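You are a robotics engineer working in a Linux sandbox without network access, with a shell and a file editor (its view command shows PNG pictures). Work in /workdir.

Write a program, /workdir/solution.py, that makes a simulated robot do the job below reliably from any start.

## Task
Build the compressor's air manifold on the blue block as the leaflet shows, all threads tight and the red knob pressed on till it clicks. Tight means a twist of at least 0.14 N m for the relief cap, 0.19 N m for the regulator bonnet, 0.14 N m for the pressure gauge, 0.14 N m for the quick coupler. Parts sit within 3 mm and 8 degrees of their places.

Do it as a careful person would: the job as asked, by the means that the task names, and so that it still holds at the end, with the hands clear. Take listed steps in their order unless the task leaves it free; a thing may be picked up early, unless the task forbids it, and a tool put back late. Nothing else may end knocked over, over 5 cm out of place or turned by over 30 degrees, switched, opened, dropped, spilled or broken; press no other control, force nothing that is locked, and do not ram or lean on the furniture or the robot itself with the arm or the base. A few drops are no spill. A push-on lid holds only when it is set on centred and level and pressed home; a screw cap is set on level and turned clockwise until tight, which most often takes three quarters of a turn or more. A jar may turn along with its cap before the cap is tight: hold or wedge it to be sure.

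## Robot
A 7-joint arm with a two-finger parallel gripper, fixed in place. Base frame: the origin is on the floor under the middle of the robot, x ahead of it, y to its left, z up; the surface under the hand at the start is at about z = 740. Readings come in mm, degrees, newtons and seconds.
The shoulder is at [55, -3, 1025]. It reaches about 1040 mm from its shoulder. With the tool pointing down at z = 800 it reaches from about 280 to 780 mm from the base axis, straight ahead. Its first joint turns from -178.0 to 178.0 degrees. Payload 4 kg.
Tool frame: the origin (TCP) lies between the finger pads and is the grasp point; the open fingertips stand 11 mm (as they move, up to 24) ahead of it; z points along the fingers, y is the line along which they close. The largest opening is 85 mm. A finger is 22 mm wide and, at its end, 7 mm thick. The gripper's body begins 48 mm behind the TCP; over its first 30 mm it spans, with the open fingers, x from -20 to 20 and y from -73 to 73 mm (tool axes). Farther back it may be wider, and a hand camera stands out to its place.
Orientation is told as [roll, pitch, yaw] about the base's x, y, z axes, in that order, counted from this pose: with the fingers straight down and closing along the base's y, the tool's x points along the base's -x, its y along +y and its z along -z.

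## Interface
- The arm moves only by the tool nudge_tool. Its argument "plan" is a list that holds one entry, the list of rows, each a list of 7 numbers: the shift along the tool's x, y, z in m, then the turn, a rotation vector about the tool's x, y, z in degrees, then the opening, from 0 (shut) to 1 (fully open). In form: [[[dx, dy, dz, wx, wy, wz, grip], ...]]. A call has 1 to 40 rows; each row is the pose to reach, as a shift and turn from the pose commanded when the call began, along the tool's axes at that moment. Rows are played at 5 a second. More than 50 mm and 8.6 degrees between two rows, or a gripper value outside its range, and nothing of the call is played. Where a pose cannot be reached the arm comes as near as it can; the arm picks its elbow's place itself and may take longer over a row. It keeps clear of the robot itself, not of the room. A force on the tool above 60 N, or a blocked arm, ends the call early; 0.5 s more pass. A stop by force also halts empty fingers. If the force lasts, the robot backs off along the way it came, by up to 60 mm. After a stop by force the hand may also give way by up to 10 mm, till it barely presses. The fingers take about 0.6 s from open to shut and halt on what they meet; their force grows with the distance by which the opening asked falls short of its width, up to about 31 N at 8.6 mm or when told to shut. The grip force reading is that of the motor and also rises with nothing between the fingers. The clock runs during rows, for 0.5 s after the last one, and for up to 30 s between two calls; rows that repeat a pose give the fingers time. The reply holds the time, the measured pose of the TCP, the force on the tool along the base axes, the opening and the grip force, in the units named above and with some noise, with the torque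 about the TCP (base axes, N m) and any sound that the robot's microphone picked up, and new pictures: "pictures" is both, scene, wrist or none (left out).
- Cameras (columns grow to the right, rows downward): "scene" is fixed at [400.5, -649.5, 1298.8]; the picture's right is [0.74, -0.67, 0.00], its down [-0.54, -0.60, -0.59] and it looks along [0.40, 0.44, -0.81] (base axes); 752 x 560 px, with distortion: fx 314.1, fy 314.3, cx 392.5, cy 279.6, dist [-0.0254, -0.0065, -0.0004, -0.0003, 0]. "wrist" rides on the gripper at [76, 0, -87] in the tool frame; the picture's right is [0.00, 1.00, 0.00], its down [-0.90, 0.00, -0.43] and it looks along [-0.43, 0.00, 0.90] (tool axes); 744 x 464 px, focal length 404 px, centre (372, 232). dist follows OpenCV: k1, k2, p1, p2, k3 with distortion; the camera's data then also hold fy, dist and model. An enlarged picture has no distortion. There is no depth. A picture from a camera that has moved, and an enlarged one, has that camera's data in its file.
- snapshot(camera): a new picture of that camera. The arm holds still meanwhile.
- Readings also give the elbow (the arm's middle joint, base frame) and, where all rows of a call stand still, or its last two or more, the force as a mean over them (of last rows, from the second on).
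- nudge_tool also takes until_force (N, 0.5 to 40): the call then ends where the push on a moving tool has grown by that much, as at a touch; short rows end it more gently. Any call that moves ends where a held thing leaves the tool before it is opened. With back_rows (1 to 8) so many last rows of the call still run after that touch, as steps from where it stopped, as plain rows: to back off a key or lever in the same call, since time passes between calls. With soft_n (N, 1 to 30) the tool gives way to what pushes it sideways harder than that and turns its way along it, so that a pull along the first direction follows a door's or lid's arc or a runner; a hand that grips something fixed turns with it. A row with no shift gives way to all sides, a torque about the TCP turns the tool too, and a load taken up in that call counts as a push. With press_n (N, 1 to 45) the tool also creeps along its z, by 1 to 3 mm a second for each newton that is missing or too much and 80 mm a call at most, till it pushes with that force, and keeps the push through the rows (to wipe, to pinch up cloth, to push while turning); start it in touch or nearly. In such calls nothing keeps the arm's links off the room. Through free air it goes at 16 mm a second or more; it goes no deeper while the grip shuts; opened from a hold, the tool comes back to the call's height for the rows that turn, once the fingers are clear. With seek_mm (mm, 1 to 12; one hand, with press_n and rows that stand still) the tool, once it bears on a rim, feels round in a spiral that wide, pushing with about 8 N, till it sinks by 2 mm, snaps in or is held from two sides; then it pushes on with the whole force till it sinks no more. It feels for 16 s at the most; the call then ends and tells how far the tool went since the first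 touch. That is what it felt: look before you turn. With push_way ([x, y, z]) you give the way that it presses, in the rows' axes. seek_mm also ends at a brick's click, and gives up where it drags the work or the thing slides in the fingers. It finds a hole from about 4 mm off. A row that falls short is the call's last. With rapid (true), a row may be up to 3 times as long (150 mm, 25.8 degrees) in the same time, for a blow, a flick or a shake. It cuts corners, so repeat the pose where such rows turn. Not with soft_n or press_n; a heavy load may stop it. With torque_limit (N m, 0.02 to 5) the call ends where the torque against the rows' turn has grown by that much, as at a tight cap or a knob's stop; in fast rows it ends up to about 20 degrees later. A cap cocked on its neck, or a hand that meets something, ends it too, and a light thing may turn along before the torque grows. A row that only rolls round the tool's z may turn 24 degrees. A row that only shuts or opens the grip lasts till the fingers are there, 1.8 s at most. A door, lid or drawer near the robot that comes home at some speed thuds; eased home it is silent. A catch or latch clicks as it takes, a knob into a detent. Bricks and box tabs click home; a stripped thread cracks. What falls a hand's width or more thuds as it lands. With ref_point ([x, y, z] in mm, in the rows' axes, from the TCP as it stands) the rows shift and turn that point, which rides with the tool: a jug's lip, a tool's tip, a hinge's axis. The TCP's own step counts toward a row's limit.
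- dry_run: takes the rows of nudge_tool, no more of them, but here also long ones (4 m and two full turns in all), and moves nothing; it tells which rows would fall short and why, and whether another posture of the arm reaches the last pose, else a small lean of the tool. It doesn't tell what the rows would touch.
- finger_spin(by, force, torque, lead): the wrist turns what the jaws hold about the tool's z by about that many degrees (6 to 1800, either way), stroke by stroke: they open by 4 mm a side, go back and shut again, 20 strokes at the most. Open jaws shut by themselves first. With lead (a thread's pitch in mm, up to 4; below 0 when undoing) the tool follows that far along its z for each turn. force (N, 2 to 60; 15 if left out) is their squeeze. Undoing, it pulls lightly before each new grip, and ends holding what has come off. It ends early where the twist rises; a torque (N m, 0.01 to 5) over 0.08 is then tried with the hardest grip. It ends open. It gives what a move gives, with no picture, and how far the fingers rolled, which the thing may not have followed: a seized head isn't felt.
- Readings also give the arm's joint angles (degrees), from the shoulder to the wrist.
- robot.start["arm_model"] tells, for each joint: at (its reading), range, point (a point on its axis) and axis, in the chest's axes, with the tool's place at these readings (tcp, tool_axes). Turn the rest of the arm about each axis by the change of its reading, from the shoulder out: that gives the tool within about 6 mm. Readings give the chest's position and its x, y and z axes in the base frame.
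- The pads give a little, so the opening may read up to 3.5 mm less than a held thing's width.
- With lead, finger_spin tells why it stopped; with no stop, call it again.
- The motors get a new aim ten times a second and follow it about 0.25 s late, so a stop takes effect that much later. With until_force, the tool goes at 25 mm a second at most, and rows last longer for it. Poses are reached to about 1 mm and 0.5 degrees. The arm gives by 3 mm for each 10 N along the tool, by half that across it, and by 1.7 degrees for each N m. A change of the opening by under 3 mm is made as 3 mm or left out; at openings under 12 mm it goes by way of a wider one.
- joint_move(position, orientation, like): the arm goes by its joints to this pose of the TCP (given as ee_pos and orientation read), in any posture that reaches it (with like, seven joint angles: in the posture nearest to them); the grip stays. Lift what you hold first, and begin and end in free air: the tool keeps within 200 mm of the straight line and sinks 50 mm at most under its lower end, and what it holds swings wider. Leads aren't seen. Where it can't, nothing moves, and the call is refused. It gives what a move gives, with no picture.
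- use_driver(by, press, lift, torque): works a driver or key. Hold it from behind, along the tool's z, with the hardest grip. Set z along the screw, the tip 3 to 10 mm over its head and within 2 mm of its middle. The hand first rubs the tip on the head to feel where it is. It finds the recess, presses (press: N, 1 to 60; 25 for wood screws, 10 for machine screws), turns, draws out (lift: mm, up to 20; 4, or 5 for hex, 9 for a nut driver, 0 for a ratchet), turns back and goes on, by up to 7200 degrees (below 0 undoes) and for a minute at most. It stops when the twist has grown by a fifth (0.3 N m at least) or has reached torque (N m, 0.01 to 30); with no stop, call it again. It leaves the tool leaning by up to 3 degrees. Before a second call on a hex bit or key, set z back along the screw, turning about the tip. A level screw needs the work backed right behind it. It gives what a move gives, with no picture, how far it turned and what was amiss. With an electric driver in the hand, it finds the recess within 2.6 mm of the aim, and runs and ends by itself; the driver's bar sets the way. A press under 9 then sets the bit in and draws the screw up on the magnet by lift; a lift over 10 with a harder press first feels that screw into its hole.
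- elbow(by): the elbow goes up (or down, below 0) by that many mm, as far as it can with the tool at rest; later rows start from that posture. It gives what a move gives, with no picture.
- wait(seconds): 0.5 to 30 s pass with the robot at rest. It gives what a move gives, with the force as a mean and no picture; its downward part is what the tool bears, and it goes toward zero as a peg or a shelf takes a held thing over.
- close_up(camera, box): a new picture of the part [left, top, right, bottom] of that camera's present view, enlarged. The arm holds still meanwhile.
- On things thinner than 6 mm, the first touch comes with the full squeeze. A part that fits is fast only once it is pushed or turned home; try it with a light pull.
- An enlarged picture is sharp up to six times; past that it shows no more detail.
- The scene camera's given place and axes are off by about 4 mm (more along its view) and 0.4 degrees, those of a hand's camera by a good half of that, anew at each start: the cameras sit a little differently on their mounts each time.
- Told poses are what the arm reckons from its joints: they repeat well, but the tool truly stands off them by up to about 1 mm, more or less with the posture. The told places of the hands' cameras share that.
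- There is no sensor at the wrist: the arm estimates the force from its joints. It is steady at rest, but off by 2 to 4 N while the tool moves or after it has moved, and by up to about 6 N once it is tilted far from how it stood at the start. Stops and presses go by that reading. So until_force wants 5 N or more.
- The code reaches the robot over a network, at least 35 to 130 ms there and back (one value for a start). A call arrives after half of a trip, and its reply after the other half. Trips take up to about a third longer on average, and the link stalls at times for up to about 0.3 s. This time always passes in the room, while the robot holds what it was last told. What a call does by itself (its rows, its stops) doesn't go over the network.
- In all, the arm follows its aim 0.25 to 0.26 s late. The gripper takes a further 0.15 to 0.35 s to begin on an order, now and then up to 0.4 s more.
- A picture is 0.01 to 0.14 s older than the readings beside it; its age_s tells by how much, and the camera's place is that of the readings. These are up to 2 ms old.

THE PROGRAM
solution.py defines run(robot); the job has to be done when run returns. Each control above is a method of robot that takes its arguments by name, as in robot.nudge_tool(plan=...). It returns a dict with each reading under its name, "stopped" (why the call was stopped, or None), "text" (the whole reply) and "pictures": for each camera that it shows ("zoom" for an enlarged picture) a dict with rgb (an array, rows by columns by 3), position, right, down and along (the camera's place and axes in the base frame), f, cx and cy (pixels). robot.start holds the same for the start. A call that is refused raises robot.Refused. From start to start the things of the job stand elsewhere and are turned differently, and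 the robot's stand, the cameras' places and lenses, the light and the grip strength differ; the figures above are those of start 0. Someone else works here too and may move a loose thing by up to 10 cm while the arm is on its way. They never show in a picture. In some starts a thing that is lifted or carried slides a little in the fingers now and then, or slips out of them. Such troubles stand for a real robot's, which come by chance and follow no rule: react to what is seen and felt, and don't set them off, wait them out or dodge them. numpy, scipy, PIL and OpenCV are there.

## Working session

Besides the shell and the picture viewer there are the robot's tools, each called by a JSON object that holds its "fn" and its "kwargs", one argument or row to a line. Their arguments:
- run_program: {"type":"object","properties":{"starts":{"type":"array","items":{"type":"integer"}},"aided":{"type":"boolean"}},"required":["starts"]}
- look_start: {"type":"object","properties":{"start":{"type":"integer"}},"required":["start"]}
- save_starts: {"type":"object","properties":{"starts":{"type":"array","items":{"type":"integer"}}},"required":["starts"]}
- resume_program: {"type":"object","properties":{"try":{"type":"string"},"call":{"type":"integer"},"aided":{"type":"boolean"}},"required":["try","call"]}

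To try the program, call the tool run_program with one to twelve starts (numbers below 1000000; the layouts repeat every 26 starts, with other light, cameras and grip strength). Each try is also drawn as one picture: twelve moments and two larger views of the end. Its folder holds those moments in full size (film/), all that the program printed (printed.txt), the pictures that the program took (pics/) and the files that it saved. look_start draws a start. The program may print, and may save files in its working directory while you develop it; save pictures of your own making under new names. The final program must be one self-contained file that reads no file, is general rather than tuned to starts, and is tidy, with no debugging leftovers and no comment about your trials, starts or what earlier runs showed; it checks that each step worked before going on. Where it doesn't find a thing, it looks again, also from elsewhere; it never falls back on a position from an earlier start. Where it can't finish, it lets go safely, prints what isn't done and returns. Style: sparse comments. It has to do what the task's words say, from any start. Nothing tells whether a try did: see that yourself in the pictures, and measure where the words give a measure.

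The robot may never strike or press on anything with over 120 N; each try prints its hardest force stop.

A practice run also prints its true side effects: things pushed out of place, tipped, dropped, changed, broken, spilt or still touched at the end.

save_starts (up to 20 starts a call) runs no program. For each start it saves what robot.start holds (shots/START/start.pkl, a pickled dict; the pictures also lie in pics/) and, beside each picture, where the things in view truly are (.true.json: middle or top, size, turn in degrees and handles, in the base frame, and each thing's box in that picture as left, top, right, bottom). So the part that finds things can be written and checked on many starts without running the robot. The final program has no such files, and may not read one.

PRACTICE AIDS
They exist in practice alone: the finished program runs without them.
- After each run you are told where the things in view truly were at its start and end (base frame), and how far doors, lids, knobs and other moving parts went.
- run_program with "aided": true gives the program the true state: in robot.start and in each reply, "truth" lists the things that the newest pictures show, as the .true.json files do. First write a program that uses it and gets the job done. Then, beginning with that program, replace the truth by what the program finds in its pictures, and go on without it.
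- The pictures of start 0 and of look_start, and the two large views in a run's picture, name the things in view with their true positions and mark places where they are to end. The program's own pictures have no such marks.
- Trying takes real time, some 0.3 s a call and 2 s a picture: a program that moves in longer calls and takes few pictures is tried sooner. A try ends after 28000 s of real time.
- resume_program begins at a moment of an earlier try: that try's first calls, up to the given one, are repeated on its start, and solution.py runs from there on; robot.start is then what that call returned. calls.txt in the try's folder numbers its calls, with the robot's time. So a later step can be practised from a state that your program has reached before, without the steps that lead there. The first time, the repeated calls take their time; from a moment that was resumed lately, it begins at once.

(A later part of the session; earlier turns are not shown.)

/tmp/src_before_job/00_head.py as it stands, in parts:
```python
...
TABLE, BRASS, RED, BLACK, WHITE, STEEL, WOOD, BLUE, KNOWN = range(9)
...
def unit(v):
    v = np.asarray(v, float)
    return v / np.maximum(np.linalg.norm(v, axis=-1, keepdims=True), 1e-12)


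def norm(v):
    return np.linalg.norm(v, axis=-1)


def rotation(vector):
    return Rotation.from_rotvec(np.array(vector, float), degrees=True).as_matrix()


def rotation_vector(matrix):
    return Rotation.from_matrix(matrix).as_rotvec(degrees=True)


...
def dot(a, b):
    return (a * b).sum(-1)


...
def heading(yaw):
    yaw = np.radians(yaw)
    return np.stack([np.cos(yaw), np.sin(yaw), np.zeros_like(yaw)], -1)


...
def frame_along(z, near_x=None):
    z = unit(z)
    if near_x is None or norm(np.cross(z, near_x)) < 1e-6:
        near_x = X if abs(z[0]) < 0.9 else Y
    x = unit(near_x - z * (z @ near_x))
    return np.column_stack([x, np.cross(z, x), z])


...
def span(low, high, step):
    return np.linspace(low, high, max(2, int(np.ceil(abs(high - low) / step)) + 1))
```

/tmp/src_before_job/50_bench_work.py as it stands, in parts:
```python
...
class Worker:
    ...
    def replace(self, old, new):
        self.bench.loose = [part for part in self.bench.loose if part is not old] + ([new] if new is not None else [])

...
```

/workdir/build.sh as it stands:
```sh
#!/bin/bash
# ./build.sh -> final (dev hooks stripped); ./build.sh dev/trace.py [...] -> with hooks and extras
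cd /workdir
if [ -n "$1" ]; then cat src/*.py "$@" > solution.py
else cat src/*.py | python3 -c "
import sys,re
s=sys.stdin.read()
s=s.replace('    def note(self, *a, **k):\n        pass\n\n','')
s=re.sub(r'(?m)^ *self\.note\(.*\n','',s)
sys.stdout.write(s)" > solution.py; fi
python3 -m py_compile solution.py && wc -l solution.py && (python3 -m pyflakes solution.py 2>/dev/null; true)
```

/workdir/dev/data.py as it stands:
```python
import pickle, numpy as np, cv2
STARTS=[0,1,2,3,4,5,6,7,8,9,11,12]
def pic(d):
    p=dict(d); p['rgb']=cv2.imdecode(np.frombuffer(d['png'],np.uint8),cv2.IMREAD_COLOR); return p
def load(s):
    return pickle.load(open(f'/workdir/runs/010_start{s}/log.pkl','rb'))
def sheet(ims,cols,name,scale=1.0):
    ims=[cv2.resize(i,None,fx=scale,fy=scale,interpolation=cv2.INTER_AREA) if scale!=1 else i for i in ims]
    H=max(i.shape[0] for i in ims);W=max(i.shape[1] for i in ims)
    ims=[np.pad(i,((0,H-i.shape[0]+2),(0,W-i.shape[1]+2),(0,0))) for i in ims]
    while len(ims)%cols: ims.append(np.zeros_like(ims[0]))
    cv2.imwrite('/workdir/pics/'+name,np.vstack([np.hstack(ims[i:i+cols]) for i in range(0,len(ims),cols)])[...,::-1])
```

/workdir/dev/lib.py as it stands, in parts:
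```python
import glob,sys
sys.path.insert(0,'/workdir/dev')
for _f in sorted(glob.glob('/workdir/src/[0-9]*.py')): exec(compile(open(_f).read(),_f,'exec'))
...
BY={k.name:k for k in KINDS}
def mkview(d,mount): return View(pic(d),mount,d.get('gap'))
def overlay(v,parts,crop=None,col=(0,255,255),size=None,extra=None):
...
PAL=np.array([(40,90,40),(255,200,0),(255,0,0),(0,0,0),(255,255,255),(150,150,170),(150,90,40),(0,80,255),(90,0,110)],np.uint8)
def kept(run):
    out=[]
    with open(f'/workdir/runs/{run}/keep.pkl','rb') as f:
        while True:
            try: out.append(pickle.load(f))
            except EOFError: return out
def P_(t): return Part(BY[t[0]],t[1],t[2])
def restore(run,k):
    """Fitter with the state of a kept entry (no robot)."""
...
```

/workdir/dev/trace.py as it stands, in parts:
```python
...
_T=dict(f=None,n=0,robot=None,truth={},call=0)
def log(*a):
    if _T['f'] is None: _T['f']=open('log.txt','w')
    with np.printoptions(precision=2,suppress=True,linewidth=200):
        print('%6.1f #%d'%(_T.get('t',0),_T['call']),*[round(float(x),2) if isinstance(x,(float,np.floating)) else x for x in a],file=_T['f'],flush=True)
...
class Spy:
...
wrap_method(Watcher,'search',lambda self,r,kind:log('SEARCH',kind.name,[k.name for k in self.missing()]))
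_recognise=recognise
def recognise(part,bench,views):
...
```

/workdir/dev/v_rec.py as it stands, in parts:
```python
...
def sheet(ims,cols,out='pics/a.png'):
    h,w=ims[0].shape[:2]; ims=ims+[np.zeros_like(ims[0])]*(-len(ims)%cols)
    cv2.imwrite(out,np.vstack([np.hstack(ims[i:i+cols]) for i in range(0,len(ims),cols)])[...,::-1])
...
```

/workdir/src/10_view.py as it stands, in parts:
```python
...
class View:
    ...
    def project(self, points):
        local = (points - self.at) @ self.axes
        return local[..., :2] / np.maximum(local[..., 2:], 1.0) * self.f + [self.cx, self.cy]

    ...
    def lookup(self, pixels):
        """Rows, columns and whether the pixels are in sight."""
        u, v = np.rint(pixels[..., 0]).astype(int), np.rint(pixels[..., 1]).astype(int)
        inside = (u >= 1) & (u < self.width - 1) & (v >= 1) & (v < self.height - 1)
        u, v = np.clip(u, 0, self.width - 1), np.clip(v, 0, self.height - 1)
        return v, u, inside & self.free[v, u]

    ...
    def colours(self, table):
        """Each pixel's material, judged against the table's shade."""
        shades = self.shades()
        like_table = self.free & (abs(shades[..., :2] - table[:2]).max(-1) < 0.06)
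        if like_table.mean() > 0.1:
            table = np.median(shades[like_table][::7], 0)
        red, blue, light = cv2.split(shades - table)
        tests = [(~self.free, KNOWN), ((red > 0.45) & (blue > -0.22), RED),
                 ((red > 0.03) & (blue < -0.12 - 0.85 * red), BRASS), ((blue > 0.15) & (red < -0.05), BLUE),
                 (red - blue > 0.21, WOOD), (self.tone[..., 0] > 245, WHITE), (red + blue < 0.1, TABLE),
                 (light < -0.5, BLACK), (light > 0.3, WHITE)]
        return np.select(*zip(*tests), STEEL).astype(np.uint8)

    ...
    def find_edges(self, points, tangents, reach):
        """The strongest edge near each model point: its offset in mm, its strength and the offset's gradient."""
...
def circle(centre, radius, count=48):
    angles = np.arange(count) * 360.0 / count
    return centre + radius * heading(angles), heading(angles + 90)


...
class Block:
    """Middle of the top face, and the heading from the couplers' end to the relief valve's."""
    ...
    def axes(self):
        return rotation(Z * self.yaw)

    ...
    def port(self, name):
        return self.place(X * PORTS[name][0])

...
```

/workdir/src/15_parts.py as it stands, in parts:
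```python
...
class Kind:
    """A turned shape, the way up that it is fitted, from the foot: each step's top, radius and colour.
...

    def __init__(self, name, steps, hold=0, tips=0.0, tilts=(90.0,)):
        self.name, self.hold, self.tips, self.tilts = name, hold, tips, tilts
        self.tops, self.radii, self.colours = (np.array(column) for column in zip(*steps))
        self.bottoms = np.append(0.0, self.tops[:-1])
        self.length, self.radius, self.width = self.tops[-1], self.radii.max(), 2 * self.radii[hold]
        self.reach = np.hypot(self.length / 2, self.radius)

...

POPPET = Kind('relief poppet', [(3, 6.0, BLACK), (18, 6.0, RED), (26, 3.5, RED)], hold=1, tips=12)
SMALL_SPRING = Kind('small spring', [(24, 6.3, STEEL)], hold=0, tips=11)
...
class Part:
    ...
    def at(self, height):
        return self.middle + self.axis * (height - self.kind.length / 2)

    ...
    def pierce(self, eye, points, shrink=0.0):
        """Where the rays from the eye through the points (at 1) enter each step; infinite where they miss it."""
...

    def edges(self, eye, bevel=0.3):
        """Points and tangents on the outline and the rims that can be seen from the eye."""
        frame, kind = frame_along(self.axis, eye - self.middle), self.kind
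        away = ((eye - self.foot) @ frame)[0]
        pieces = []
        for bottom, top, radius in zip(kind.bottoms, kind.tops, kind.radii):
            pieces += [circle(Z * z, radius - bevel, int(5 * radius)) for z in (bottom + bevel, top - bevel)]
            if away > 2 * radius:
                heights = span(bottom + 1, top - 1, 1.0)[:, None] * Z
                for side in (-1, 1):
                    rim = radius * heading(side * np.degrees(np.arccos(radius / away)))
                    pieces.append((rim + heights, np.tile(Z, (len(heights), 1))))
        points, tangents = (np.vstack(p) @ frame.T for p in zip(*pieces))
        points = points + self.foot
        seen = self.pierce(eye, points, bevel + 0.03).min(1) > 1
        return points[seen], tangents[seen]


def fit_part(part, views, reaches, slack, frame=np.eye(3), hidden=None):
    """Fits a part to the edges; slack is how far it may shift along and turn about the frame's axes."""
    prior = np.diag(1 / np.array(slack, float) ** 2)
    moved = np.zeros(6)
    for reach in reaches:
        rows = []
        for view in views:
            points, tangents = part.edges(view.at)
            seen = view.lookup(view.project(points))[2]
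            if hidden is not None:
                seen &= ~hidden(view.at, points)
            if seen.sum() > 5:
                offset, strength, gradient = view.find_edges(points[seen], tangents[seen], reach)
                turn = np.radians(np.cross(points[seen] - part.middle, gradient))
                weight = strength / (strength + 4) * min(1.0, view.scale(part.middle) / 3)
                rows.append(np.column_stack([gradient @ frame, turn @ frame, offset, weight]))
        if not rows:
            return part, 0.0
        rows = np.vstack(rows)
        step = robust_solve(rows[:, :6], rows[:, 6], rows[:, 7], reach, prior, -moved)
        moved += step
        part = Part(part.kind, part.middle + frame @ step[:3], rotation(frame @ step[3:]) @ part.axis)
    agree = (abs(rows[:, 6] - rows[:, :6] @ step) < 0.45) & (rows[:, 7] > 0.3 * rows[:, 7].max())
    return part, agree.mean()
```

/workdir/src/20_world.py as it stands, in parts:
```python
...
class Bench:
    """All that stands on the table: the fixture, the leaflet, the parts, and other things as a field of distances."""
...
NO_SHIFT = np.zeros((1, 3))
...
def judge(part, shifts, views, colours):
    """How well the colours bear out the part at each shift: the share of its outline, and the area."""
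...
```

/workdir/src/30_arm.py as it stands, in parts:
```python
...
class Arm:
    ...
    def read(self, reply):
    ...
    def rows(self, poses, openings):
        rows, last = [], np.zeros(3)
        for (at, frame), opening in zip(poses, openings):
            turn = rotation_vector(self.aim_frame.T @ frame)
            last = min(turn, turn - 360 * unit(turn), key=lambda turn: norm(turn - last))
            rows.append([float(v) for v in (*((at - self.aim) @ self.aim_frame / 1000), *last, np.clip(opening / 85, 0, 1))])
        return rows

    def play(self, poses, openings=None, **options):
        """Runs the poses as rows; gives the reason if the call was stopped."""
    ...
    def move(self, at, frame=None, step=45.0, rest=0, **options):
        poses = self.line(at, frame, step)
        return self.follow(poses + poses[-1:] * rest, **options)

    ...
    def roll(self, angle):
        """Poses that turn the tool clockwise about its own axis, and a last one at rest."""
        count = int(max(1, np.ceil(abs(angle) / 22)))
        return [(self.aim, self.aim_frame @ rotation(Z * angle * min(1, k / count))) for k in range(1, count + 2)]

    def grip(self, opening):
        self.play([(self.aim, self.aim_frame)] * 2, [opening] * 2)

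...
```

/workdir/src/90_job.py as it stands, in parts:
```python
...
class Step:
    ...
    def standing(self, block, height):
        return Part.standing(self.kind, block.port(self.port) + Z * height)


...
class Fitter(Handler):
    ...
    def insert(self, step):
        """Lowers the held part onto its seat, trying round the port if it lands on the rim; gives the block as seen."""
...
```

View /workdir/pics/a.png

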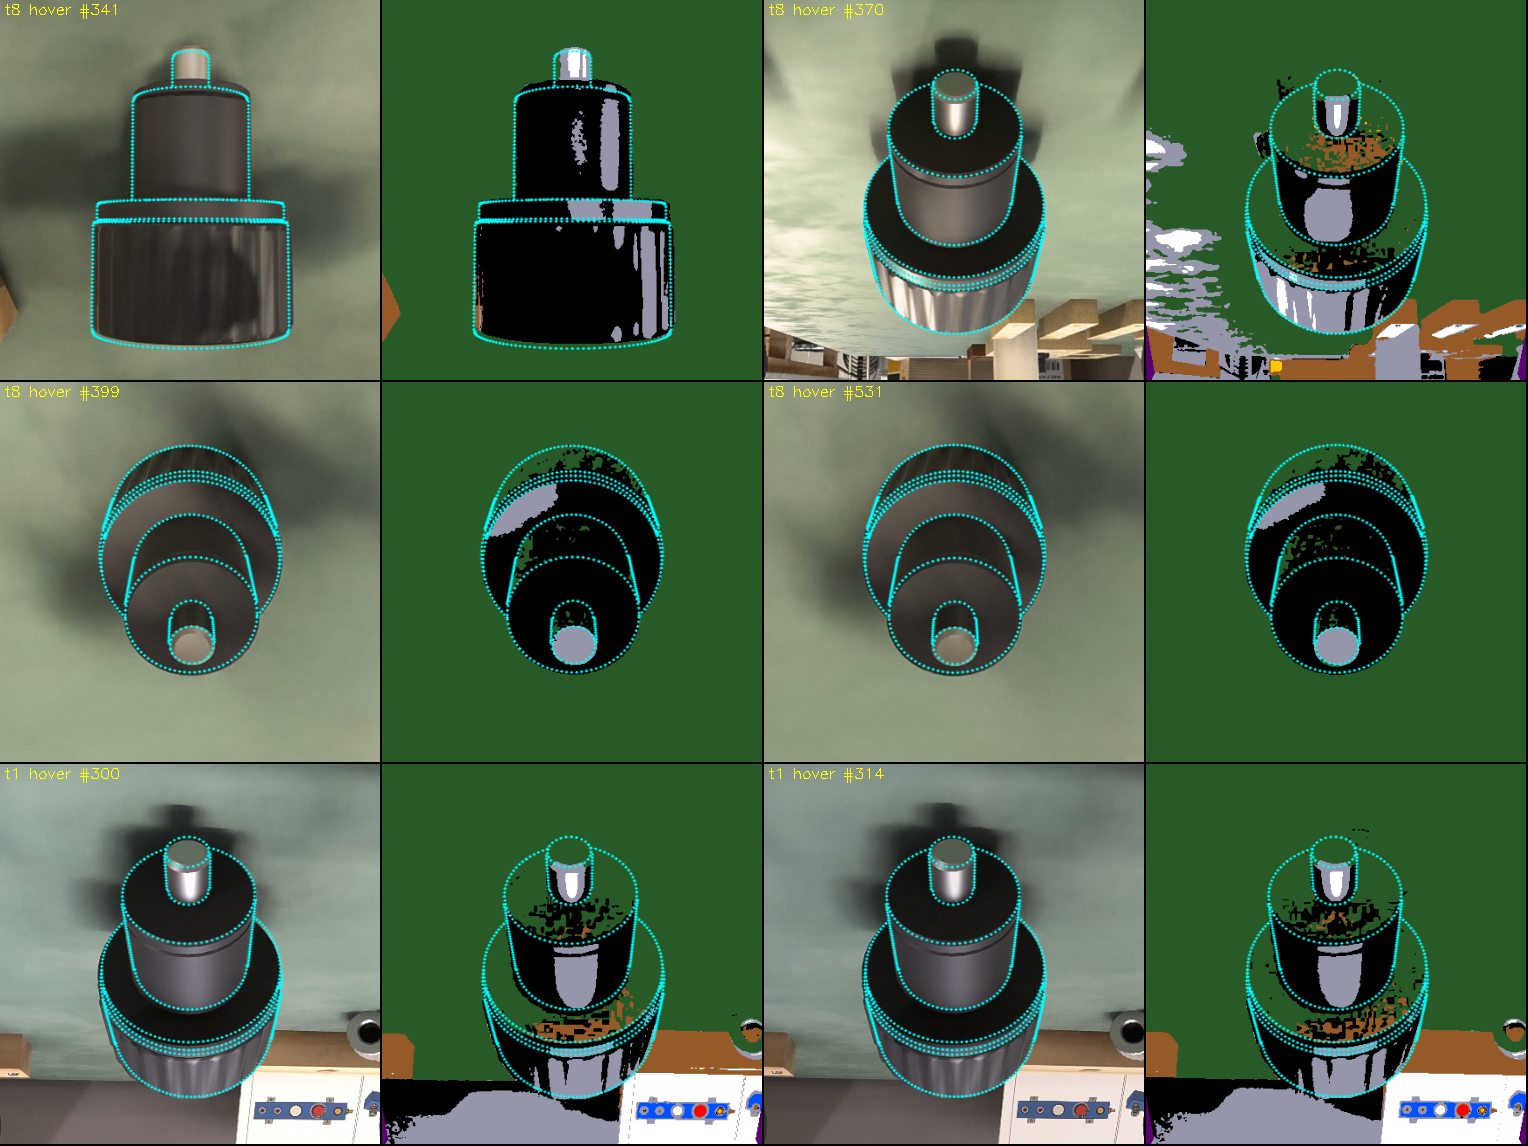

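```bash
cd /workdir && cat > dev/calib.py <<'E'
import sys; sys.path.insert(0,'/workdir/dev')
from lib import *
def edges_l(part,eye,bevel=0.3):
    frame, kind = frame_along(part.axis, eye - part.middle), part.kind
    away = ((eye - part.foot) @ frame)[0]; n=len(kind.tops)
    P,T,L,RD,ZI=[],[],[],[],[]
    for i,(bottom, top, radius) in enumerate(zip(kind.bottoms, kind.tops, kind.radii)):
        for j,z in enumerate((bottom + bevel, top - bevel)):
            p,t=circle(Z * z, radius - bevel, int(5 * radius)); P.append(p);T.append(t);L+=[i]*len(p);ZI+=[i+j]*len(p)
        if away > 2 * radius:
            heights = span(bottom + 1, top - 1, 1.0)[:, None] * Z
            for side in (-1, 1):
                rim = radius * heading(side * np.degrees(np.arccos(radius / away)))
                P.append(rim+heights);T.append(np.tile(Z,(len(heights),1)));L+=[i]*len(heights);ZI+=[-1]*len(heights)
    P=np.vstack(P);rad=unit(P*[1,1,0])@frame.T
    P=P@frame.T+part.foot;T=np.vstack(T)@frame.T
    seen=part.pierce(eye,P,bevel+0.03).min(1)>1
    return P[seen],T[seen],np.array(L)[seen],np.array(ZI)[seen],rad[seen]
runs=sys.argv[1:]
data={}
for run in runs:
    for k in kept(run):
        if k['tag'] in('recognise','hover','held'):
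            p=k.get('seen') or k.get('found') or k.get('steady')
            if p is None: continue
            for d in k.get('views',[k.get('view')])[-1:]:
                data.setdefault(p[0],[]).append((mkview(d,k['state']['mount']),p,k['tag']))
for name,items in data.items():
    kind=BY[name]; tops=np.append(0,kind.tops).astype(float); radii=kind.radii.astype(float); n=len(radii)
    parts=[P_(p) for v,p,t in items]
    for reach in (1.5,1.5,1,1,0.7,0.7):
        K=Kind(name,list(zip(tops[1:]-tops[0],radii,kind.colours)))
        m=2*n+1; H=np.zeros((m,m)); g=np.zeros(m); ag=[]
        for i,(v,p,tag) in enumerate(items):
            part=Part(K,parts[i].middle,parts[i].axis)
            part,a=fit_part(part,[v],(reach,reach),(2,2,0.1,0.5,0.5,2)); parts[i]=part; ag.append(a)
            P,T,L,ZI,rad=edges_l(part,v.at); s=v.lookup(v.project(P))[2]; P,T,L,ZI,rad=P[s],T[s],L[s],ZI[s],rad[s]
            off,st,gr=v.find_edges(P,T,reach)
            J=np.zeros((len(P),m)); J[np.arange(len(P)),L]=dot(gr,rad); r=np.nonzero(ZI>=0)[0]; J[r,n+ZI[r]]=gr[r]@part.axis
            A=np.column_stack([gr,np.radians(np.cross(P-part.middle,gr))]); w=st/(st+4)/(1+(off/(0.4*reach))**2)**2
            AA=(A*w[:,None]).T@A+np.diag(1/np.array([2,2,0.1,.5,.5,2])**2); JA=(J*w[:,None]).T@A
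            H+=(J*w[:,None]).T@J-JA@np.linalg.solve(AA,JA.T); g+=J.T@(w*off)-JA@np.linalg.solve(AA,A.T@(w*off))
        H[n,n]+=1e6
        d=np.linalg.solve(H+np.eye(m)*3,g); radii+=d[:n]; tops+=d[n:]
        if reach==1.5 and 'a0' not in locals(): a0=np.mean(ag)
    print(name,len(items),'agree %.2f->%.2f'%(a0,np.mean(ag))); del a0
    print('  old',[(float(t),float(r)) for t,r in zip(kind.tops,kind.radii)]); print('  new',[(round(float(t),1),round(float(r),2)) for t,r in zip(tops[1:],radii)])
E
time python3 dev/calib.py 017_start{0,1,4,5,8,9}
```

```text
relief poppet 208 agree 0.84->0.97
  old [(3.0, 6.0), (18.0, 6.0), (26.0, 3.5)]
  new [(2.4, 6.58), (18.0, 6.16), (25.4, 3.69)]
small spring 17 agree 0.64->0.84
  old [(24.0, 6.3)]
  new [(24.4, 6.03)]
relief cap 30 agree 0.86->0.91
  old [(18.0, 14.1), (50.0, 11.75)]
  new [(17.9, 14.22), (50.1, 11.8)]
valve pin 12 agree 0.62->0.91
  old [(17.0, 4.5), (20.0, 8.3), (30.2, 8.3), (31.0, 7.8)]
  new [(17.2, 5.05), (20.7, 8.51), (30.7, 8.51), (31.4, 8.1)]
regulator piston 12 agree 0.82->0.93
  old [(24.0, 18.0), (32.0, 6.9)]
  new [(23.0, 18.13), (31.3, 6.82)]
large spring 12 agree 0.75->0.90
  old [(32.0, 10.3)]
  new [(30.0, 10.58)]
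regulator bonnet 81 agree 0.62->0.83
  old [(29.0, 26.0), (34.0, 25.0), (62.6, 15.8), (75.0, 5.0)]
  new [(28.0, 26.38), (33.0, 25.64), (62.7, 16.02), (74.2, 5.06)]
regulator knob 9 agree 0.64->0.87
  old [(20.0, 18.8), (24.0, 19.0), (25.0, 18.1)]
  new [(21.1, 19.3), (23.7, 19.18), (25.1, 18.2)]
pressure gauge 9 agree 0.70->0.79
  old [(10.0, 4.9), (18.0, 7.5), (39.4, 21.0), (40.0, 20.4)]
  new [(10.0, 4.9), (17.5, 7.5), (39.3, 20.87), (40.3, 20.34)]
quick coupler 25 agree 0.71->0.84
  old [(10.0, 6.25), (20.0, 10.9), (26.0, 9.25), (48.0, 12.5)]
  new [(9.9, 6.39), (19.7, 10.66), (25.8, 9.67), (47.9, 12.73)]
real	0m19.017s
user	0m16.911s
sys	0m2.211s
```

```bash
cd /workdir && cat dev/exp2.py; python3 - <<'E'
import sys; sys.path.insert(0,'/workdir/dev')
from lib import *
K=kept('017_start8')
for k in K:
    if k['tag']=='on_port': print(k['call'],[t for t in k['truth'] if 'cap' in t['name']])
E
sed -n 195,206p runs/017_start8/calls.txt | cut -c1-200; cat runs/017_start8/printed.txt; tail -30 runs/016_start5/printed.txt | cut -c1-200
```

```text
def run(robot):
    r=Spy(robot); r.start=dict(robot.start); r.start.setdefault('arm_model',dict(point=np.zeros((7,3))))
    arm=Arm(r); width=arm.gap; arm.opening=0
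    gauge=width>40
    def roll(deg,step=20):
        n=int(np.ceil(abs(deg)/step)); return [(arm.aim,arm.aim_frame@rotation(Z*deg*k/n)) for k in range(1,n+1)]
    def state(): return (round(arm.at[2],2),arm.force.round(1),arm.torque.round(2),arm.gap,arm.reply['grasp_force'])
    log('start',*state(),arm.joints)
    for k in range(4):
        arm.play([(arm.aim,arm.aim_frame)]*3); log('still',*state())
    log(arm.reply['text'])
    total=0; ahead=85
    for k in range(24):
        if ahead:
            arm.move(arm.aim-Z*2,rest=1); z0=arm.at[2]; f0=arm.frame; t0=arm.torque[2]
            poses=roll(ahead); st=arm.play(poses+poses[-1:],torque_limit=0.3)
            d=rotation_vector(f0.T@arm.frame)[2]; total+=d
            log('turn',round(d),round(total),'dz',arm.at[2]-z0,'t0',t0,*state(),bool(st))
            if st:
                log(arm.reply['text'])
                for j in range(3): arm.play([(arm.aim,arm.aim_frame)]*3); log('  still',*state())
                for j in range(10):
                    f0=arm.frame; arm.play(roll(1.)*3); log('  twist',rotation_vector(f0.T@arm.frame)[2],*state())
                for j in range(3):
                    f0=arm.frame; arm.play(roll(10.)*3); log('  twist',rotation_vector(f0.T@arm.frame)[2],*state())
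                    total+=10
                if arm.torque[2]-t0>0.25 or k>20: break
                ahead+=40-(ahead-d)
            arm.move(arm.aim+Z*(2+(arm.at[2]-z0)))
        arm.grip(width+8)
        back=90 if ahead else 100
        arm.play(roll(-back)); arm.grip(0); ahead=90
    arm.grip(width+8); log('open',*state()); arm.move(arm.aim+Z*50); arm.look()
    log([(t['name'][-6:],t['foot_top_z'],t['tilt']) for t in _T['truth'] if norm((t['centre']-arm.at)[:2])<20])
60 [{'name': 'relief cap', 'centre': [559.0, 34.0, 753.0], 'size': [28.0, 28.0, 50.0], 'yaw': 5.0, 'tilt': 94, 'foot_top_z': [738.0, 769.0]}]
94 [{'name': 'relief cap', 'centre': [559.0, 34.0, 753.0], 'size': [28.0, 28.0, 50.0], 'yaw': 5.0, 'tilt': 94, 'foot_top_z': [738.0, 769.0]}]
238 [{'name': 'relief cap', 'centre': [605.0, -8.0, 804.0], 'size': [28.0, 28.0, 50.0], 'yaw': -44.0, 'tilt': 0, 'foot_top_z': [779.0, 829.0]}]
267 [{'name': 'relief cap', 'centre': [605.0, -8.0, 804.0], 'size': [28.0, 28.0, 50.0], 'yaw': -44.0, 'tilt': 0, 'foot_top_z': [779.0, 829.0]}]
300 [{'name': 'relief cap', 'centre': [605.0, -8.0, 804.0], 'size': [28.0, 28.0, 50.0], 'yaw': -44.0, 'tilt': 0, 'foot_top_z': [779.0, 829.0]}]
329 [{'name': 'relief cap', 'centre': [605.0, -8.0, 804.0], 'size': [28.0, 28.0, 50.0], 'yaw': -44.0, 'tilt': 0, 'foot_top_z': [779.0, 829.0]}]
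589 [{'name': 'relief cap', 'centre': [605.0, -8.0, 804.0], 'size': [28.0, 28.0, 50.0], 'yaw': -44.0, 'tilt': 0, 'foot_top_z': [779.0, 829.0]}]
655 [{'name': 'relief cap', 'centre': [605.0, -8.0, 804.0], 'size': [28.0, 28.0, 50.0], 'yaw': -44.0, 'tilt': 0, 'foot_top_z': [779.0, 829.0]}]
763 [{'name': 'relief cap', 'centre': [605.0, -8.0, 804.0], 'size': [28.0, 28.0, 50.0], 'yaw': -44.0, 'tilt': 0, 'foot_top_z': [779.0, 829.0]}]
195 319.4 s nudge_tool
196 324.9 s nudge_tool
197 326.4 s nudge_tool
198 327.9 s nudge_tool
199 330.5 s nudge_tool
200 332.1 s nudge_tool
201 333.7 s nudge_tool
202 336.4 s nudge_tool
203 337.4 s nudge_tool
204 338.3 s nudge_tool
205 339.3 s nudge_tool
206 340.2 s nudge_tool
Stopped, as there is no way to take the part. Not fitted: quick coupler, quick coupler
```

```bash
cd /workdir && cat > dev/exp3.py <<'E'
def run(robot):
    r=Spy(robot); r.start=dict(robot.start); r.start.setdefault('arm_model',dict(point=np.zeros((7,3))))
    arm=Arm(r); arm.opening=0; width=arm.gap; z0=arm.at[2]
    def yaw():
        r.snapshot(camera='scene')
        return [(t['yaw'],t['foot_top_z'][0]) for t in _T['truth'] if norm((t['centre']-arm.at)[:2])<20 and 'spring' not in t['name']]
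    def sweep(tag,n,d,look=True):
        out=[]
        for j in range(n):
            arm.play(arm.roll(d)); out.append((round(arm.twist,2),*(yaw()[:1] if look else [])))
        log(tag,out)
    log('start',arm.twist,yaw(),arm.gap)
    arm.play(arm.roll(-30)); log('back',arm.twist,yaw())
    sweep('fwd',24,2)
    sweep('fwd10',4,10)
    arm.grip(width+12); log('open',arm.twist,yaw())
    arm.play(arm.roll(-60))
    sweep('open fwd',10,2,False)
    arm.move(arm.aim-Z*18,step=5); arm.grip(0); log('low grip',arm.gap,arm.twist,yaw())
    sweep('low fwd',12,2)
    sweep('low fwd10',3,10)
    arm.grip(width+12); log('open',arm.twist,yaw())
    arm.play(arm.roll(-100)); arm.move(arm.aim+Z*18,step=5); arm.grip(0)
    for lim in (0.2,0.2,0.25,0.25):
        f0=arm.frame; poses=[(arm.aim,arm.aim_frame@rotation(Z*k*1.5)) for k in range(1,21)]
        st=arm.play(poses,torque_limit=lim); log('slow',lim,rotation_vector(f0.T@arm.frame)[2],arm.twist,yaw(),st)
        arm.grip(width+8); log('  open',arm.twist,yaw()); arm.grip(0)
    arm.grip(width+8); arm.move(arm.aim+Z*50)
E
./build.sh dev/trace.py dev/exp3.py
```

```text
1811 solution.py
```

{"fn": "resume_program", "kwargs": {
  "try": "017_start8",
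  "call": 202,
  "aided": true
}}

```text
start 8: the program ran to its end; ended at 420 s after 132 calls; force stops 0; side effects: none; picture: runs/018_start8/film.png
truly, at the start (base frame, mm): relief poppet middle [534.0, -128.0, 753.0], turned -85.0 degrees; small spring middle [720.0, 144.0, 776.0], turned 153.0 degrees; valve pin middle [768.0, 11.0, 755.0], turned -154.0 degrees; regulator piston middle [612.0, 252.0, 756.0], turned 51.0 degrees; large spring middle [718.0, 15.0, 780.0], turned -179.0 degrees; relief cap middle [559.0, 34.0, 753.0], turned 5.0 degrees; regulator bonnet middle [732.0, -135.0, 763.0], turned -20.0 degrees; regulator knob middle [793.0, -368.0, 752.0], turned -87.0 degrees; pressure gauge middle [692.0, -498.0, 760.0], turned 21.0 degrees; quick coupler middle [559.0, -72.0, 752.0], turned 88.0 degrees; quick coupler middle [678.0, -275.0, 752.0], turned -111.0 degrees
truly, at the end (base frame, mm): valve pin middle [768.0, 11.0, 755.0], turned -154.0 degrees; regulator piston middle [612.0, 252.0, 756.0], turned 51.0 degrees; large spring middle [718.0, 15.0, 780.0], turned -179.0 degrees; relief cap middle [605.0, -8.0, 804.0], turned -44.0 degrees; regulator bonnet middle [732.0, -135.0, 763.0], turned -20.0 degrees; regulator knob middle [793.0, -368.0, 752.0], turned -87.0 degrees; pressure gauge middle [692.0, -498.0, 760.0], turned 21.0 degrees; quick coupler middle [559.0, -72.0, 752.0], turned 88.0 degrees; quick coupler middle [678.0, -275.0, 752.0], turned -111.0 degrees; manifold leaflet middle [904.0, -113.0, 873.0], turned -87.0 degrees
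```

```bash
cd /workdir && cut -c1-1200 runs/018_start8/log.txt
```

```text
   0.0 #1 start 0.07 [(-44.0, 779.0)] 22.9
 337.6 #3 back -0.09 [(-17.0, 779.0)]
 361.9 #51 fwd [(-0.05, (-18.0, 779.0)), (-0.01, (-20.0, 779.0)), (-0.01, (-22.0, 779.0)), (0.0, (-24.0, 779.0)), (0.03, (-26.0, 779.0)), (0.01, (-28.0, 779.0)), (0.06, (-30.0, 779.0)), (0.04, (-32.0, 779.0)), (0.1, (-34.0, 779.0)), (0.13, (-36.0, 779.0)), (0.13, (-38.0, 779.0)), (0.17, (-39.0, 779.0)), (0.2, (-42.0, 779.0)), (0.24, (-43.0, 779.0)), (0.33, (-44.0, 779.0)), (0.29, (-44.0, 779.0)), (0.31, (-44.0, 779.0)), (0.28, (-44.0, 779.0)), (0.25, (-44.0, 779.0)), (0.28, (-44.0, 779.0)), (0.25, (-44.0, 779.0)), (0.26, (-44.0, 779.0)), (0.26, (-44.0, 779.0)), (0.22, (-44.0, 779.0))]
 365.9 #59 fwd10 [(0.2, (-44.0, 779.0)), (0.29, (-44.0, 779.0)), (0.11, (-44.0, 779.0)), (0.17, (-44.0, 779.0))]
 367.3 #61 open 0.21 [(-44.0, 779.0)]
 378.6 #72 open fwd [(0.01,), (0.02,), (0.02,), (-0.01,), (-0.02,), (0.04,), (0.06,), (0.05,), (0.05,), (-0.03,)]
 381.2 #75 low grip 28.1 0.0 [(-44.0, 779.0)]
 393.5 #99 low fwd [(0.15, (-44.0, 779.0)), (0.12, (-44.0, 779.0)), (0.08, (-44.0, 779.0)), (0.06, (-44.0, 779.0)), (0.17, (-44.0, 779.0)), (0.28, (-44.0, 779.0)), (0.35, (-44.0, 779.0)), (0.4, (-44.0, 779.0)), (0.39, (-44.0, 779.0)), (0.29, (-44.0, 779.0)), (0.24, (-44.0, 779.0)), (0.28, (-44.0, 779.0))]
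 396.6 #105 low fwd10 [(0.07, (-44.0, 779.0)), (0.39, (-44.0, 779.0)), (0.28, (-44.0, 779.0))]
 397.8 #107 open 0.07 [(-44.0, 779.0)]
 403.9 #112 slow 0.2 0.1 0.11 [(-44.0, 779.0)] stopped in row 2: the torque grew by the amount asked; the commanded pose is now the measured one
 405.1 #114   open 0.12 [(-44.0, 779.0)]
 407.3 #117 slow 0.2 0.2 0.12 [(-44.0, 779.0)] stopped in row 2: the torque grew by the amount asked; the commanded pose is now the measured one
 408.9 #119   open 0.11 [(-44.0, 779.0)]
 411.5 #122 slow 0.25 0.2 0.03 [(-44.0, 779.0)] stopped in row 2: the torque grew by the amount asked; the commanded pose is now the measured one
 412.9 #124   open 0.02 [(-44.0, 779.0)]
 415.2 #127 slow 0.25 0.3 0.03 [(-44.0, 779.0)] stopped in row 2: the torque grew by the amount asked; the commanded pose is now the measured one
 416.6 #129   open 0.03 [(-44.0, 779.0)]
```

```bash
cd /workdir && cat > dev/v_port.py <<'E'
import sys; sys.path.insert(0,'/workdir/dev')
from lib import *
ims=[]
for run in sys.argv[1:]:
    for k in kept(run):
        if k['tag']!='on_port': continue
        v=mkview(k['view'],k['state']['mount']); name,port,home=k['step']
        blk=Block(k['block'],k['state']['block'][1]); part=Part.standing(BY[name],blk.port(port)+Z*home)
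        a=overlay(v,[Part(part.kind,part.middle,part.axis)],crop=part.reach+8,size=300)
        ims.append(a)
sheet(ims[:20],5,'a.png')
E
python3 dev/v_port.py 017_start8 017_start1 017_start5
```

```text
(no output)
```

View /workdir/pics/a.png

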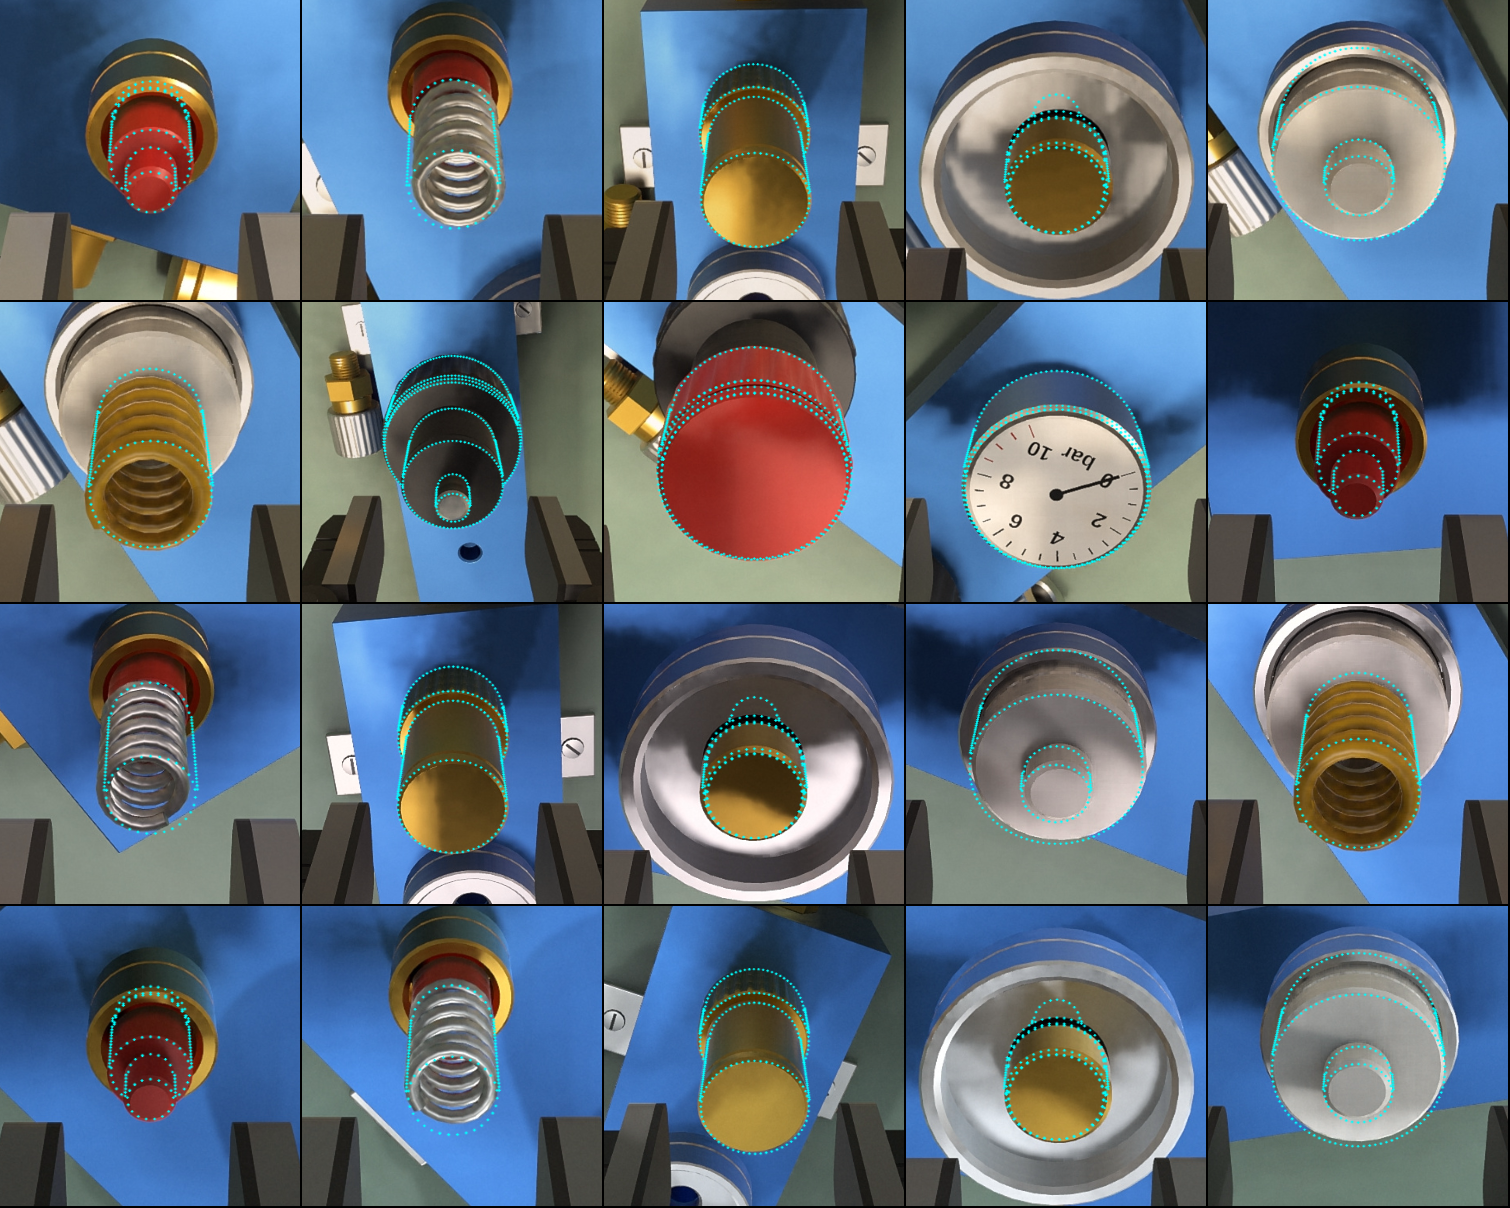

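```bash
cd /workdir && cp -r src /tmp/src_017 && python3 - <<'E'
import re
def sub(f,a,b):
    s=open(f).read(); assert s.count(a)==1,(f,a,s.count(a)); open(f,'w').write(s.replace(a,b))
sub('src/10_view.py',"tests = [(~self.free, KNOWN), ((red > 0.45) & (blue > -0.22), RED),\n                 ((red > 0.03) & (blue < -0.12 - 0.85 * red), BRASS), ((blue > 0.15) & (red < -0.05), BLUE),\n                 (red - blue > 0.21, WOOD),",
 "tests = [(~self.free, KNOWN), ((red > 0.45) & (blue > -0.22), RED),\n                 ((red > 0.03) & (blue < -0.12 - 0.85 * red), BRASS), ((blue > 0.15) & (red < -0.05), BLUE),\n                 (light < -1.45, BLACK), (red - blue > 0.21, WOOD),")
s=open('src/15_parts.py').read()
a=s.index("POPPET = Kind"); b=s.index("KINDS = ")
s=s[:a]+'''POPPET = Kind('relief poppet', [(2.7, 6.3, BLACK), (18.2, 6.1, RED), (26, 3.65, RED)], hold=1, tips=12)
SMALL_SPRING = Kind('small spring', [(24, 6.1, STEEL)], hold=0, tips=11)
CAP = Kind('relief cap', [(18, 14.15, BRASS), (50, 11.75, BRASS)], hold=1, tips=26, tilts=(94.2,))
PIN = Kind('valve pin', [(17, 5.0, BRASS), (20.4, 8.45, BLACK), (30.4, 8.45, BRASS), (31, 8.0, BRASS)], hold=2, tips=24)
PISTON = Kind('regulator piston', [(23.5, 18.05, WHITE), (32, 6.85, WHITE)], hold=0, tips=15, tilts=(90, 144.2))
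LARGE_SPRING = Kind('large spring', [(32, 10.55, BRASS)], hold=0, tips=15, bevel=0.7)
BONNET = Kind('regulator bonnet', [(28.4, 26.3, BLACK), (33.4, 25.6, BLACK), (63.1, 16.0, BLACK), (75, 5, STEEL)],
              hold=2, tips=42, tilts=(107.7, 90))
KNOB = Kind('regulator knob', [(21, 19.2, RED), (23.7, 19.1, RED), (25, 18.15, RED)], hold=0, tips=7)
GAUGE = Kind('pressure gauge', [(10, 4.9, BRASS), (17.6, 7.5, BRASS), (39.2, 20.9, STEEL), (40, 20.35, WHITE)],
             hold=2, tips=21, tilts=(90, 48.2))
COUPLER = Kind('quick coupler', [(10, 6.3, BRASS), (19.8, 10.75, BRASS), (25.9, 9.55, BRASS), (48, 12.65, STEEL)], hold=3, tips=28)
'''+s[b:]
open('src/15_parts.py','w').write(s)
f='src/15_parts.py'
sub(f,"tilts=(90.0,)):\n        self.name, self.hold, self.tips, self.tilts = name, hold, tips, tilts","tilts=(90.0,), bevel=0.3):\n        self.name, self.hold, self.tips, self.tilts, self.bevel = name, hold, tips, tilts, bevel")
sub(f,"def edges(self, eye, bevel=0.3):","def edges(self, eye):")
sub(f,"away = ((eye - self.foot) @ frame)[0]\n","away, bevel = ((eye - self.foot) @ frame)[0], kind.bevel\n")
E
cat > dev/t_abs.py <<'E'
import sys; sys.path.insert(0,'/workdir/dev')
from lib import *
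res={}
for run in sys.argv[1:]:
    K=kept(run)
    for k in K:
        if k['tag']!='hover' or (k['part'][0]=='relief poppet' and k['call']>300): continue
        w=restore(run,k) if False else None
        v=mkview(k['view'],k['state']['mount']); p=P_(k['seen']); col=v.colours(k['state']['shade'])
        out=[]
        for d in (0,6,2*p.kind.radius+4):
            q=Part(p.kind,p.middle+unit(v.axes[:,0]*[1,1,0])*d,p.axis)
            s,a=fit_part(q,[v],(2,1.5,1,0.7,0.5),(3,3,.05,.05,.05,8 if 30<p.tilt<150 else .01))
            out+=[a,judge(s,NO_SHIFT,[v],[col])[0][0]]
        res.setdefault(p.kind.name,[]).append(out)
for n,r in res.items():
    r=np.array(r); print('%-17s'%n,len(r),'min',r[:,:2].min(0).round(2),'mean',r[:,:2].mean(0).round(2),'| 6mm max',r[:,2:4].max(0).round(2),'mean',r[:,2:4].mean(0).round(2),'| far max',r[:,4:].max(0).round(2),'mean',r[:,4:].mean(0).round(2))
E
python3 dev/t_abs.py 017_start{0,1,4,5,8,9}; cat dev/t_find.py
```

```text
relief poppet     28 min [ 0.85 -1.  ] mean [0.92 0.81] | 6mm max [ 1.   -0.06] mean [ 0.44 -0.29] | far max [ 1. -1.] mean [ 0.94 -1.  ]
small spring      4 min [0.9  0.53] mean [0.92 0.56] | 6mm max [0.54 0.18] mean [0.5  0.13] | far max [ 0.97 -0.2 ] mean [ 0.62 -0.22]
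relief cap        10 min [0.73 0.83] mean [0.93 0.91] | 6mm max [0.42 0.38] mean [0.31 0.34] | far max [ 0.89 -0.72] mean [ 0.78 -0.99]
valve pin         4 min [0.91 0.87] mean [0.94 0.89] | 6mm max [ 0.34 -0.03] mean [ 0.23 -0.11] | far max [ 0.98 -1.  ] mean [ 0.75 -1.02]
regulator piston  4 min [0.98 0.48] mean [0.99 0.6 ] | 6mm max [0.25 0.4 ] mean [0.21 0.27] | far max [ 0.94 -0.94] mean [ 0.48 -0.99]
large spring      4 min [0.86 0.85] mean [0.87 0.87] | 6mm max [0.67 0.52] mean [0.62 0.48] | far max [ 0.38 -0.21] mean [ 0.25 -0.7 ]
regulator bonnet  22 min [ 0.4  -0.68] mean [0.78 0.65] | 6mm max [0.45 0.62] mean [0.28 0.42] | far max [ 0.81 -0.59] mean [ 0.27 -0.91]
regulator knob    3 min [0.83 0.95] mean [0.85 0.97] | 6mm max [0.25 0.59] mean [0.23 0.56] | far max [ 0.39 -1.01] mean [ 0.28 -1.01]
pressure gauge    3 min [0.8  0.55] mean [0.84 0.69] | 6mm max [0.3  0.47] mean [0.25 0.43] | far max [ 0.89 -0.49] mean [ 0.36 -0.75]
quick coupler     3 min [0.77 0.16] mean [0.87 0.47] | 6mm max [0.44 0.31] mean [0.34 0.13] | far max [ 0.93 -0.37] mean [ 0.9  -0.43]
from lib import *
import time
P=pickle.load(open('/workdir/dev/poses.pkl','rb'))
for s in (map(int,sys.argv[1:]) if sys.argv[1:] else STARTS):
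    L=load(s); V=[mkview(d,L['mount']) for d in L['survey']]; B=Block(*L['block'])
    t0=time.time(); W=Bench(B,V); t1=time.time()
    spots=B.place(lattice(span(-430,430,3),span(-300,260,3),(0,)))
    add_parts(KINDS,spots,W,V); t2=time.time(); F=W.loose
    o=[]
    for p in F:
        n,m,a=min([x for x in P[s] if x[0]==p.kind.name],key=lambda x:norm(x[1]-p.middle))
        e,g=norm(m-p.middle),angle_between(a,p.axis)
        if e>3 or g>15: o.append('%s BAD(%.0f,%.0f) tilt %.0f'%(n[-6:],e,g,p.tilt))
    print('start',s,len(F),'%.1f %.1f'%(t1-t0,t2-t1),' | '.join(o))
```

```bash
cd /workdir && python3 - <<'E'
def sub(f,a,b):
    s=open(f).read(); assert s.count(a)==1,(f,a,s.count(a)); open(f,'w').write(s.replace(a,b))
f='src/15_parts.py'
sub(f,"rows.append(np.column_stack([gradient @ frame, turn @ frame, offset, weight]))","rows.append(np.column_stack([gradient @ frame, turn @ frame, offset, weight, strength]))")
sub(f,"(rows[:, 7] > 0.3 * rows[:, 7].max())","(rows[:, 8] > 3)")
E
python3 dev/t_abs.py 017_start{0,1,4,5,8,9}; grep -h hover runs/017_start*/log.txt | awk '$5<0.3' | cut -c1-150;  grep -l "share -[01]" runs/017_start*/log.txt; python3 dev/t_find.py
```

```text
relief poppet     28 min [ 0. -1.] mean [0.86 0.81] | 6mm max [ 0.2  -0.06] mean [ 0.12 -0.29] | far max [ 0.04 -1.  ] mean [ 0. -1.]
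small spring      4 min [0.9  0.53] mean [0.91 0.56] | 6mm max [0.35 0.18] mean [0.28 0.13] | far max [ 0.14 -0.2 ] mean [ 0.04 -0.22]
relief cap        10 min [0.72 0.83] mean [0.93 0.91] | 6mm max [0.3  0.38] mean [0.19 0.34] | far max [ 0.06 -0.72] mean [ 0.01 -0.99]
valve pin         4 min [0.91 0.87] mean [0.93 0.89] | 6mm max [ 0.12 -0.03] mean [ 0.1  -0.11] | far max [ 0.09 -1.  ] mean [ 0.02 -1.02]
regulator piston  4 min [0.95 0.48] mean [0.97 0.6 ] | 6mm max [0.12 0.4 ] mean [0.11 0.27] | far max [ 0.01 -0.94] mean [ 0.   -0.99]
large spring      4 min [0.79 0.85] mean [0.8  0.87] | 6mm max [0.47 0.52] mean [0.4  0.48] | far max [ 0.29 -0.21] mean [ 0.13 -0.7 ]
regulator bonnet  22 min [ 0.02 -0.68] mean [0.73 0.65] | 6mm max [0.41 0.62] mean [0.19 0.42] | far max [ 0.15 -0.59] mean [ 0.08 -0.91]
regulator knob    3 min [0.83 0.95] mean [0.84 0.97] | 6mm max [0.21 0.59] mean [0.18 0.56] | far max [ 0.01 -1.01] mean [ 0.01 -1.01]
pressure gauge    3 min [0.74 0.55] mean [0.82 0.69] | 6mm max [0.23 0.47] mean [0.2  0.43] | far max [ 0.01 -0.49] mean [ 0.01 -0.75]
quick coupler     3 min [0.76 0.16] mean [0.85 0.47] | 6mm max [0.34 0.31] mean [0.26 0.13] | far max [ 0.   -0.37] mean [ 0.   -0.43]
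 195.3 #130   hover share -1.0 agree 1.0 [0.03 0.23 0.  ] tb [-49.9  26.6  -1.1] tilt 90/90
 468.0 #300   hover share -0.07 agree 0.66 [-0.42  0.69  0.  ] tb [-0.1 -0.4 -0.7] tilt 108/108
 489.9 #314   hover share -0.05 agree 0.59 [-1.05  0.91  0.  ] tb [-0.3 -0.3 -0.7] tilt 108/108
 512.7 #328   hover share -0.03 agree 0.61 [-1.03  1.01  0.  ] tb [-0.1 -0.4 -0.7] tilt 108/108
 533.8 #341   hover share -0.05 agree 0.59 [-0.89  1.15  0.  ] tb [-0.4 -0.4 -0.7] tilt 108/108
 556.6 #355   hover share -0.05 agree 0.61 [-0.77  0.35  0.  ] tb [-0.2 -0.5 -0.7] tilt 108/108
 577.9 #368   hover share -0.05 agree 0.63 [-1.42  1.36  0.  ] tb [ 0.1 -0.8 -0.7] tilt 108/108
 537.9 #353   hover share -0.03 agree 0.61 [-0.01  1.55  0.  ] tb [ 1.  -1.1 -0.7] tilt 108/108
 559.2 #366   hover share -0.04 agree 0.67 [0.13 1.54 0.01] tb [ 0.8 -1.2 -0.8] tilt 108/108
 599.8 #394   hover share -0.69 agree 0.21 [-0.34 -0.01  0.  ] tb [-17.   47.7  -1.5] tilt 0/0
 991.9 #619   hover share 0.17 agree 0.71 [ 0.71 -0.15  0.  ] tb [-0.1  0.6 -1.5] tilt 86/90
 552.6 #370   hover share -0.12 agree 0.77 [-0.14  2.14  0.  ] tb [ 0.1 -1.3 -1.7] tilt 108/108
 536.6 #363   hover share -0.17 agree 0.65 [ 0.86 -0.12  0.  ] tb [ 0.4 -0.3 -1.6] tilt 108/108
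 554.0 #375   hover share -0.18 agree 0.65 [0.23 1.03 0.  ] tb [ 0.8  0.2 -1.6] tilt 108/108
 572.1 #387   hover share -0.15 agree 0.65 [0.53 0.23 0.  ] tb [ 0.6 -0.4 -1.6] tilt 108/108
 590.2 #399   hover share -0.19 agree 0.66 [ 0.22 -0.11  0.  ] tb [ 1.   0.1 -1.6] tilt 108/108
 608.2 #411   hover share -0.2 agree 0.63 [ 0.42 -0.15  0.  ] tb [ 0.7  0.2 -1.6] tilt 108/108
 627.0 #423   hover share -0.19 agree 0.67 [0.5  1.37 0.  ] tb [ 0.9 -0.1 -1.6] tilt 108/108
runs/017_start0/log.txt
runs/017_start1/log.txt
runs/017_start5/log.txt
runs/017_start8/log.txt
runs/017_start9/log.txt
start 0 11 1.0 22.8 
start 1 11 1.0 25.5 
start 2 11 0.9 24.4 
start 3 11 1.0 21.6 
start 4 11 1.0 19.4 
start 5 11 1.0 24.0 
start 6 11 1.2 27.9 
start 7 11 0.9 26.9 bonnet BAD(1,127) tilt 108
start 8 11 1.0 25.5 
start 9 11 0.9 22.4 
start 11 11 0.9 20.8 bonnet BAD(2,86) tilt 108
start 12 11 1.0 26.5 
```

```bash
cd /workdir && cat > /tmp/q.py <<'E'
import sys; sys.path.insert(0,'/workdir/dev')
from lib import *
P=pickle.load(open('/workdir/dev/poses.pkl','rb'))
ims=[]
for s in (7,11):
    L=load(s); V=[mkview(d,L['mount']) for d in L['survey']]; B=Block(*L['block']); W=Bench(B,V)
    p=P_([x for x in P[s] if 'bonnet' in x[0]][0])
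    for v in V:
        if v.lookup(v.project(p.middle[None]))[2][0] and len(ims)<(8 if s==7 else 16):
            a=overlay(v,[p],crop=70,size=300,col=(0,255,255)); c=v.colours(W.shade); v.rgb=PAL[c]
            ims+=[a,overlay(v,[p],crop=70,size=300)]
sheet(ims,4,'a.png')
E
python3 /tmp/q.py
```

```text
(no output)
```

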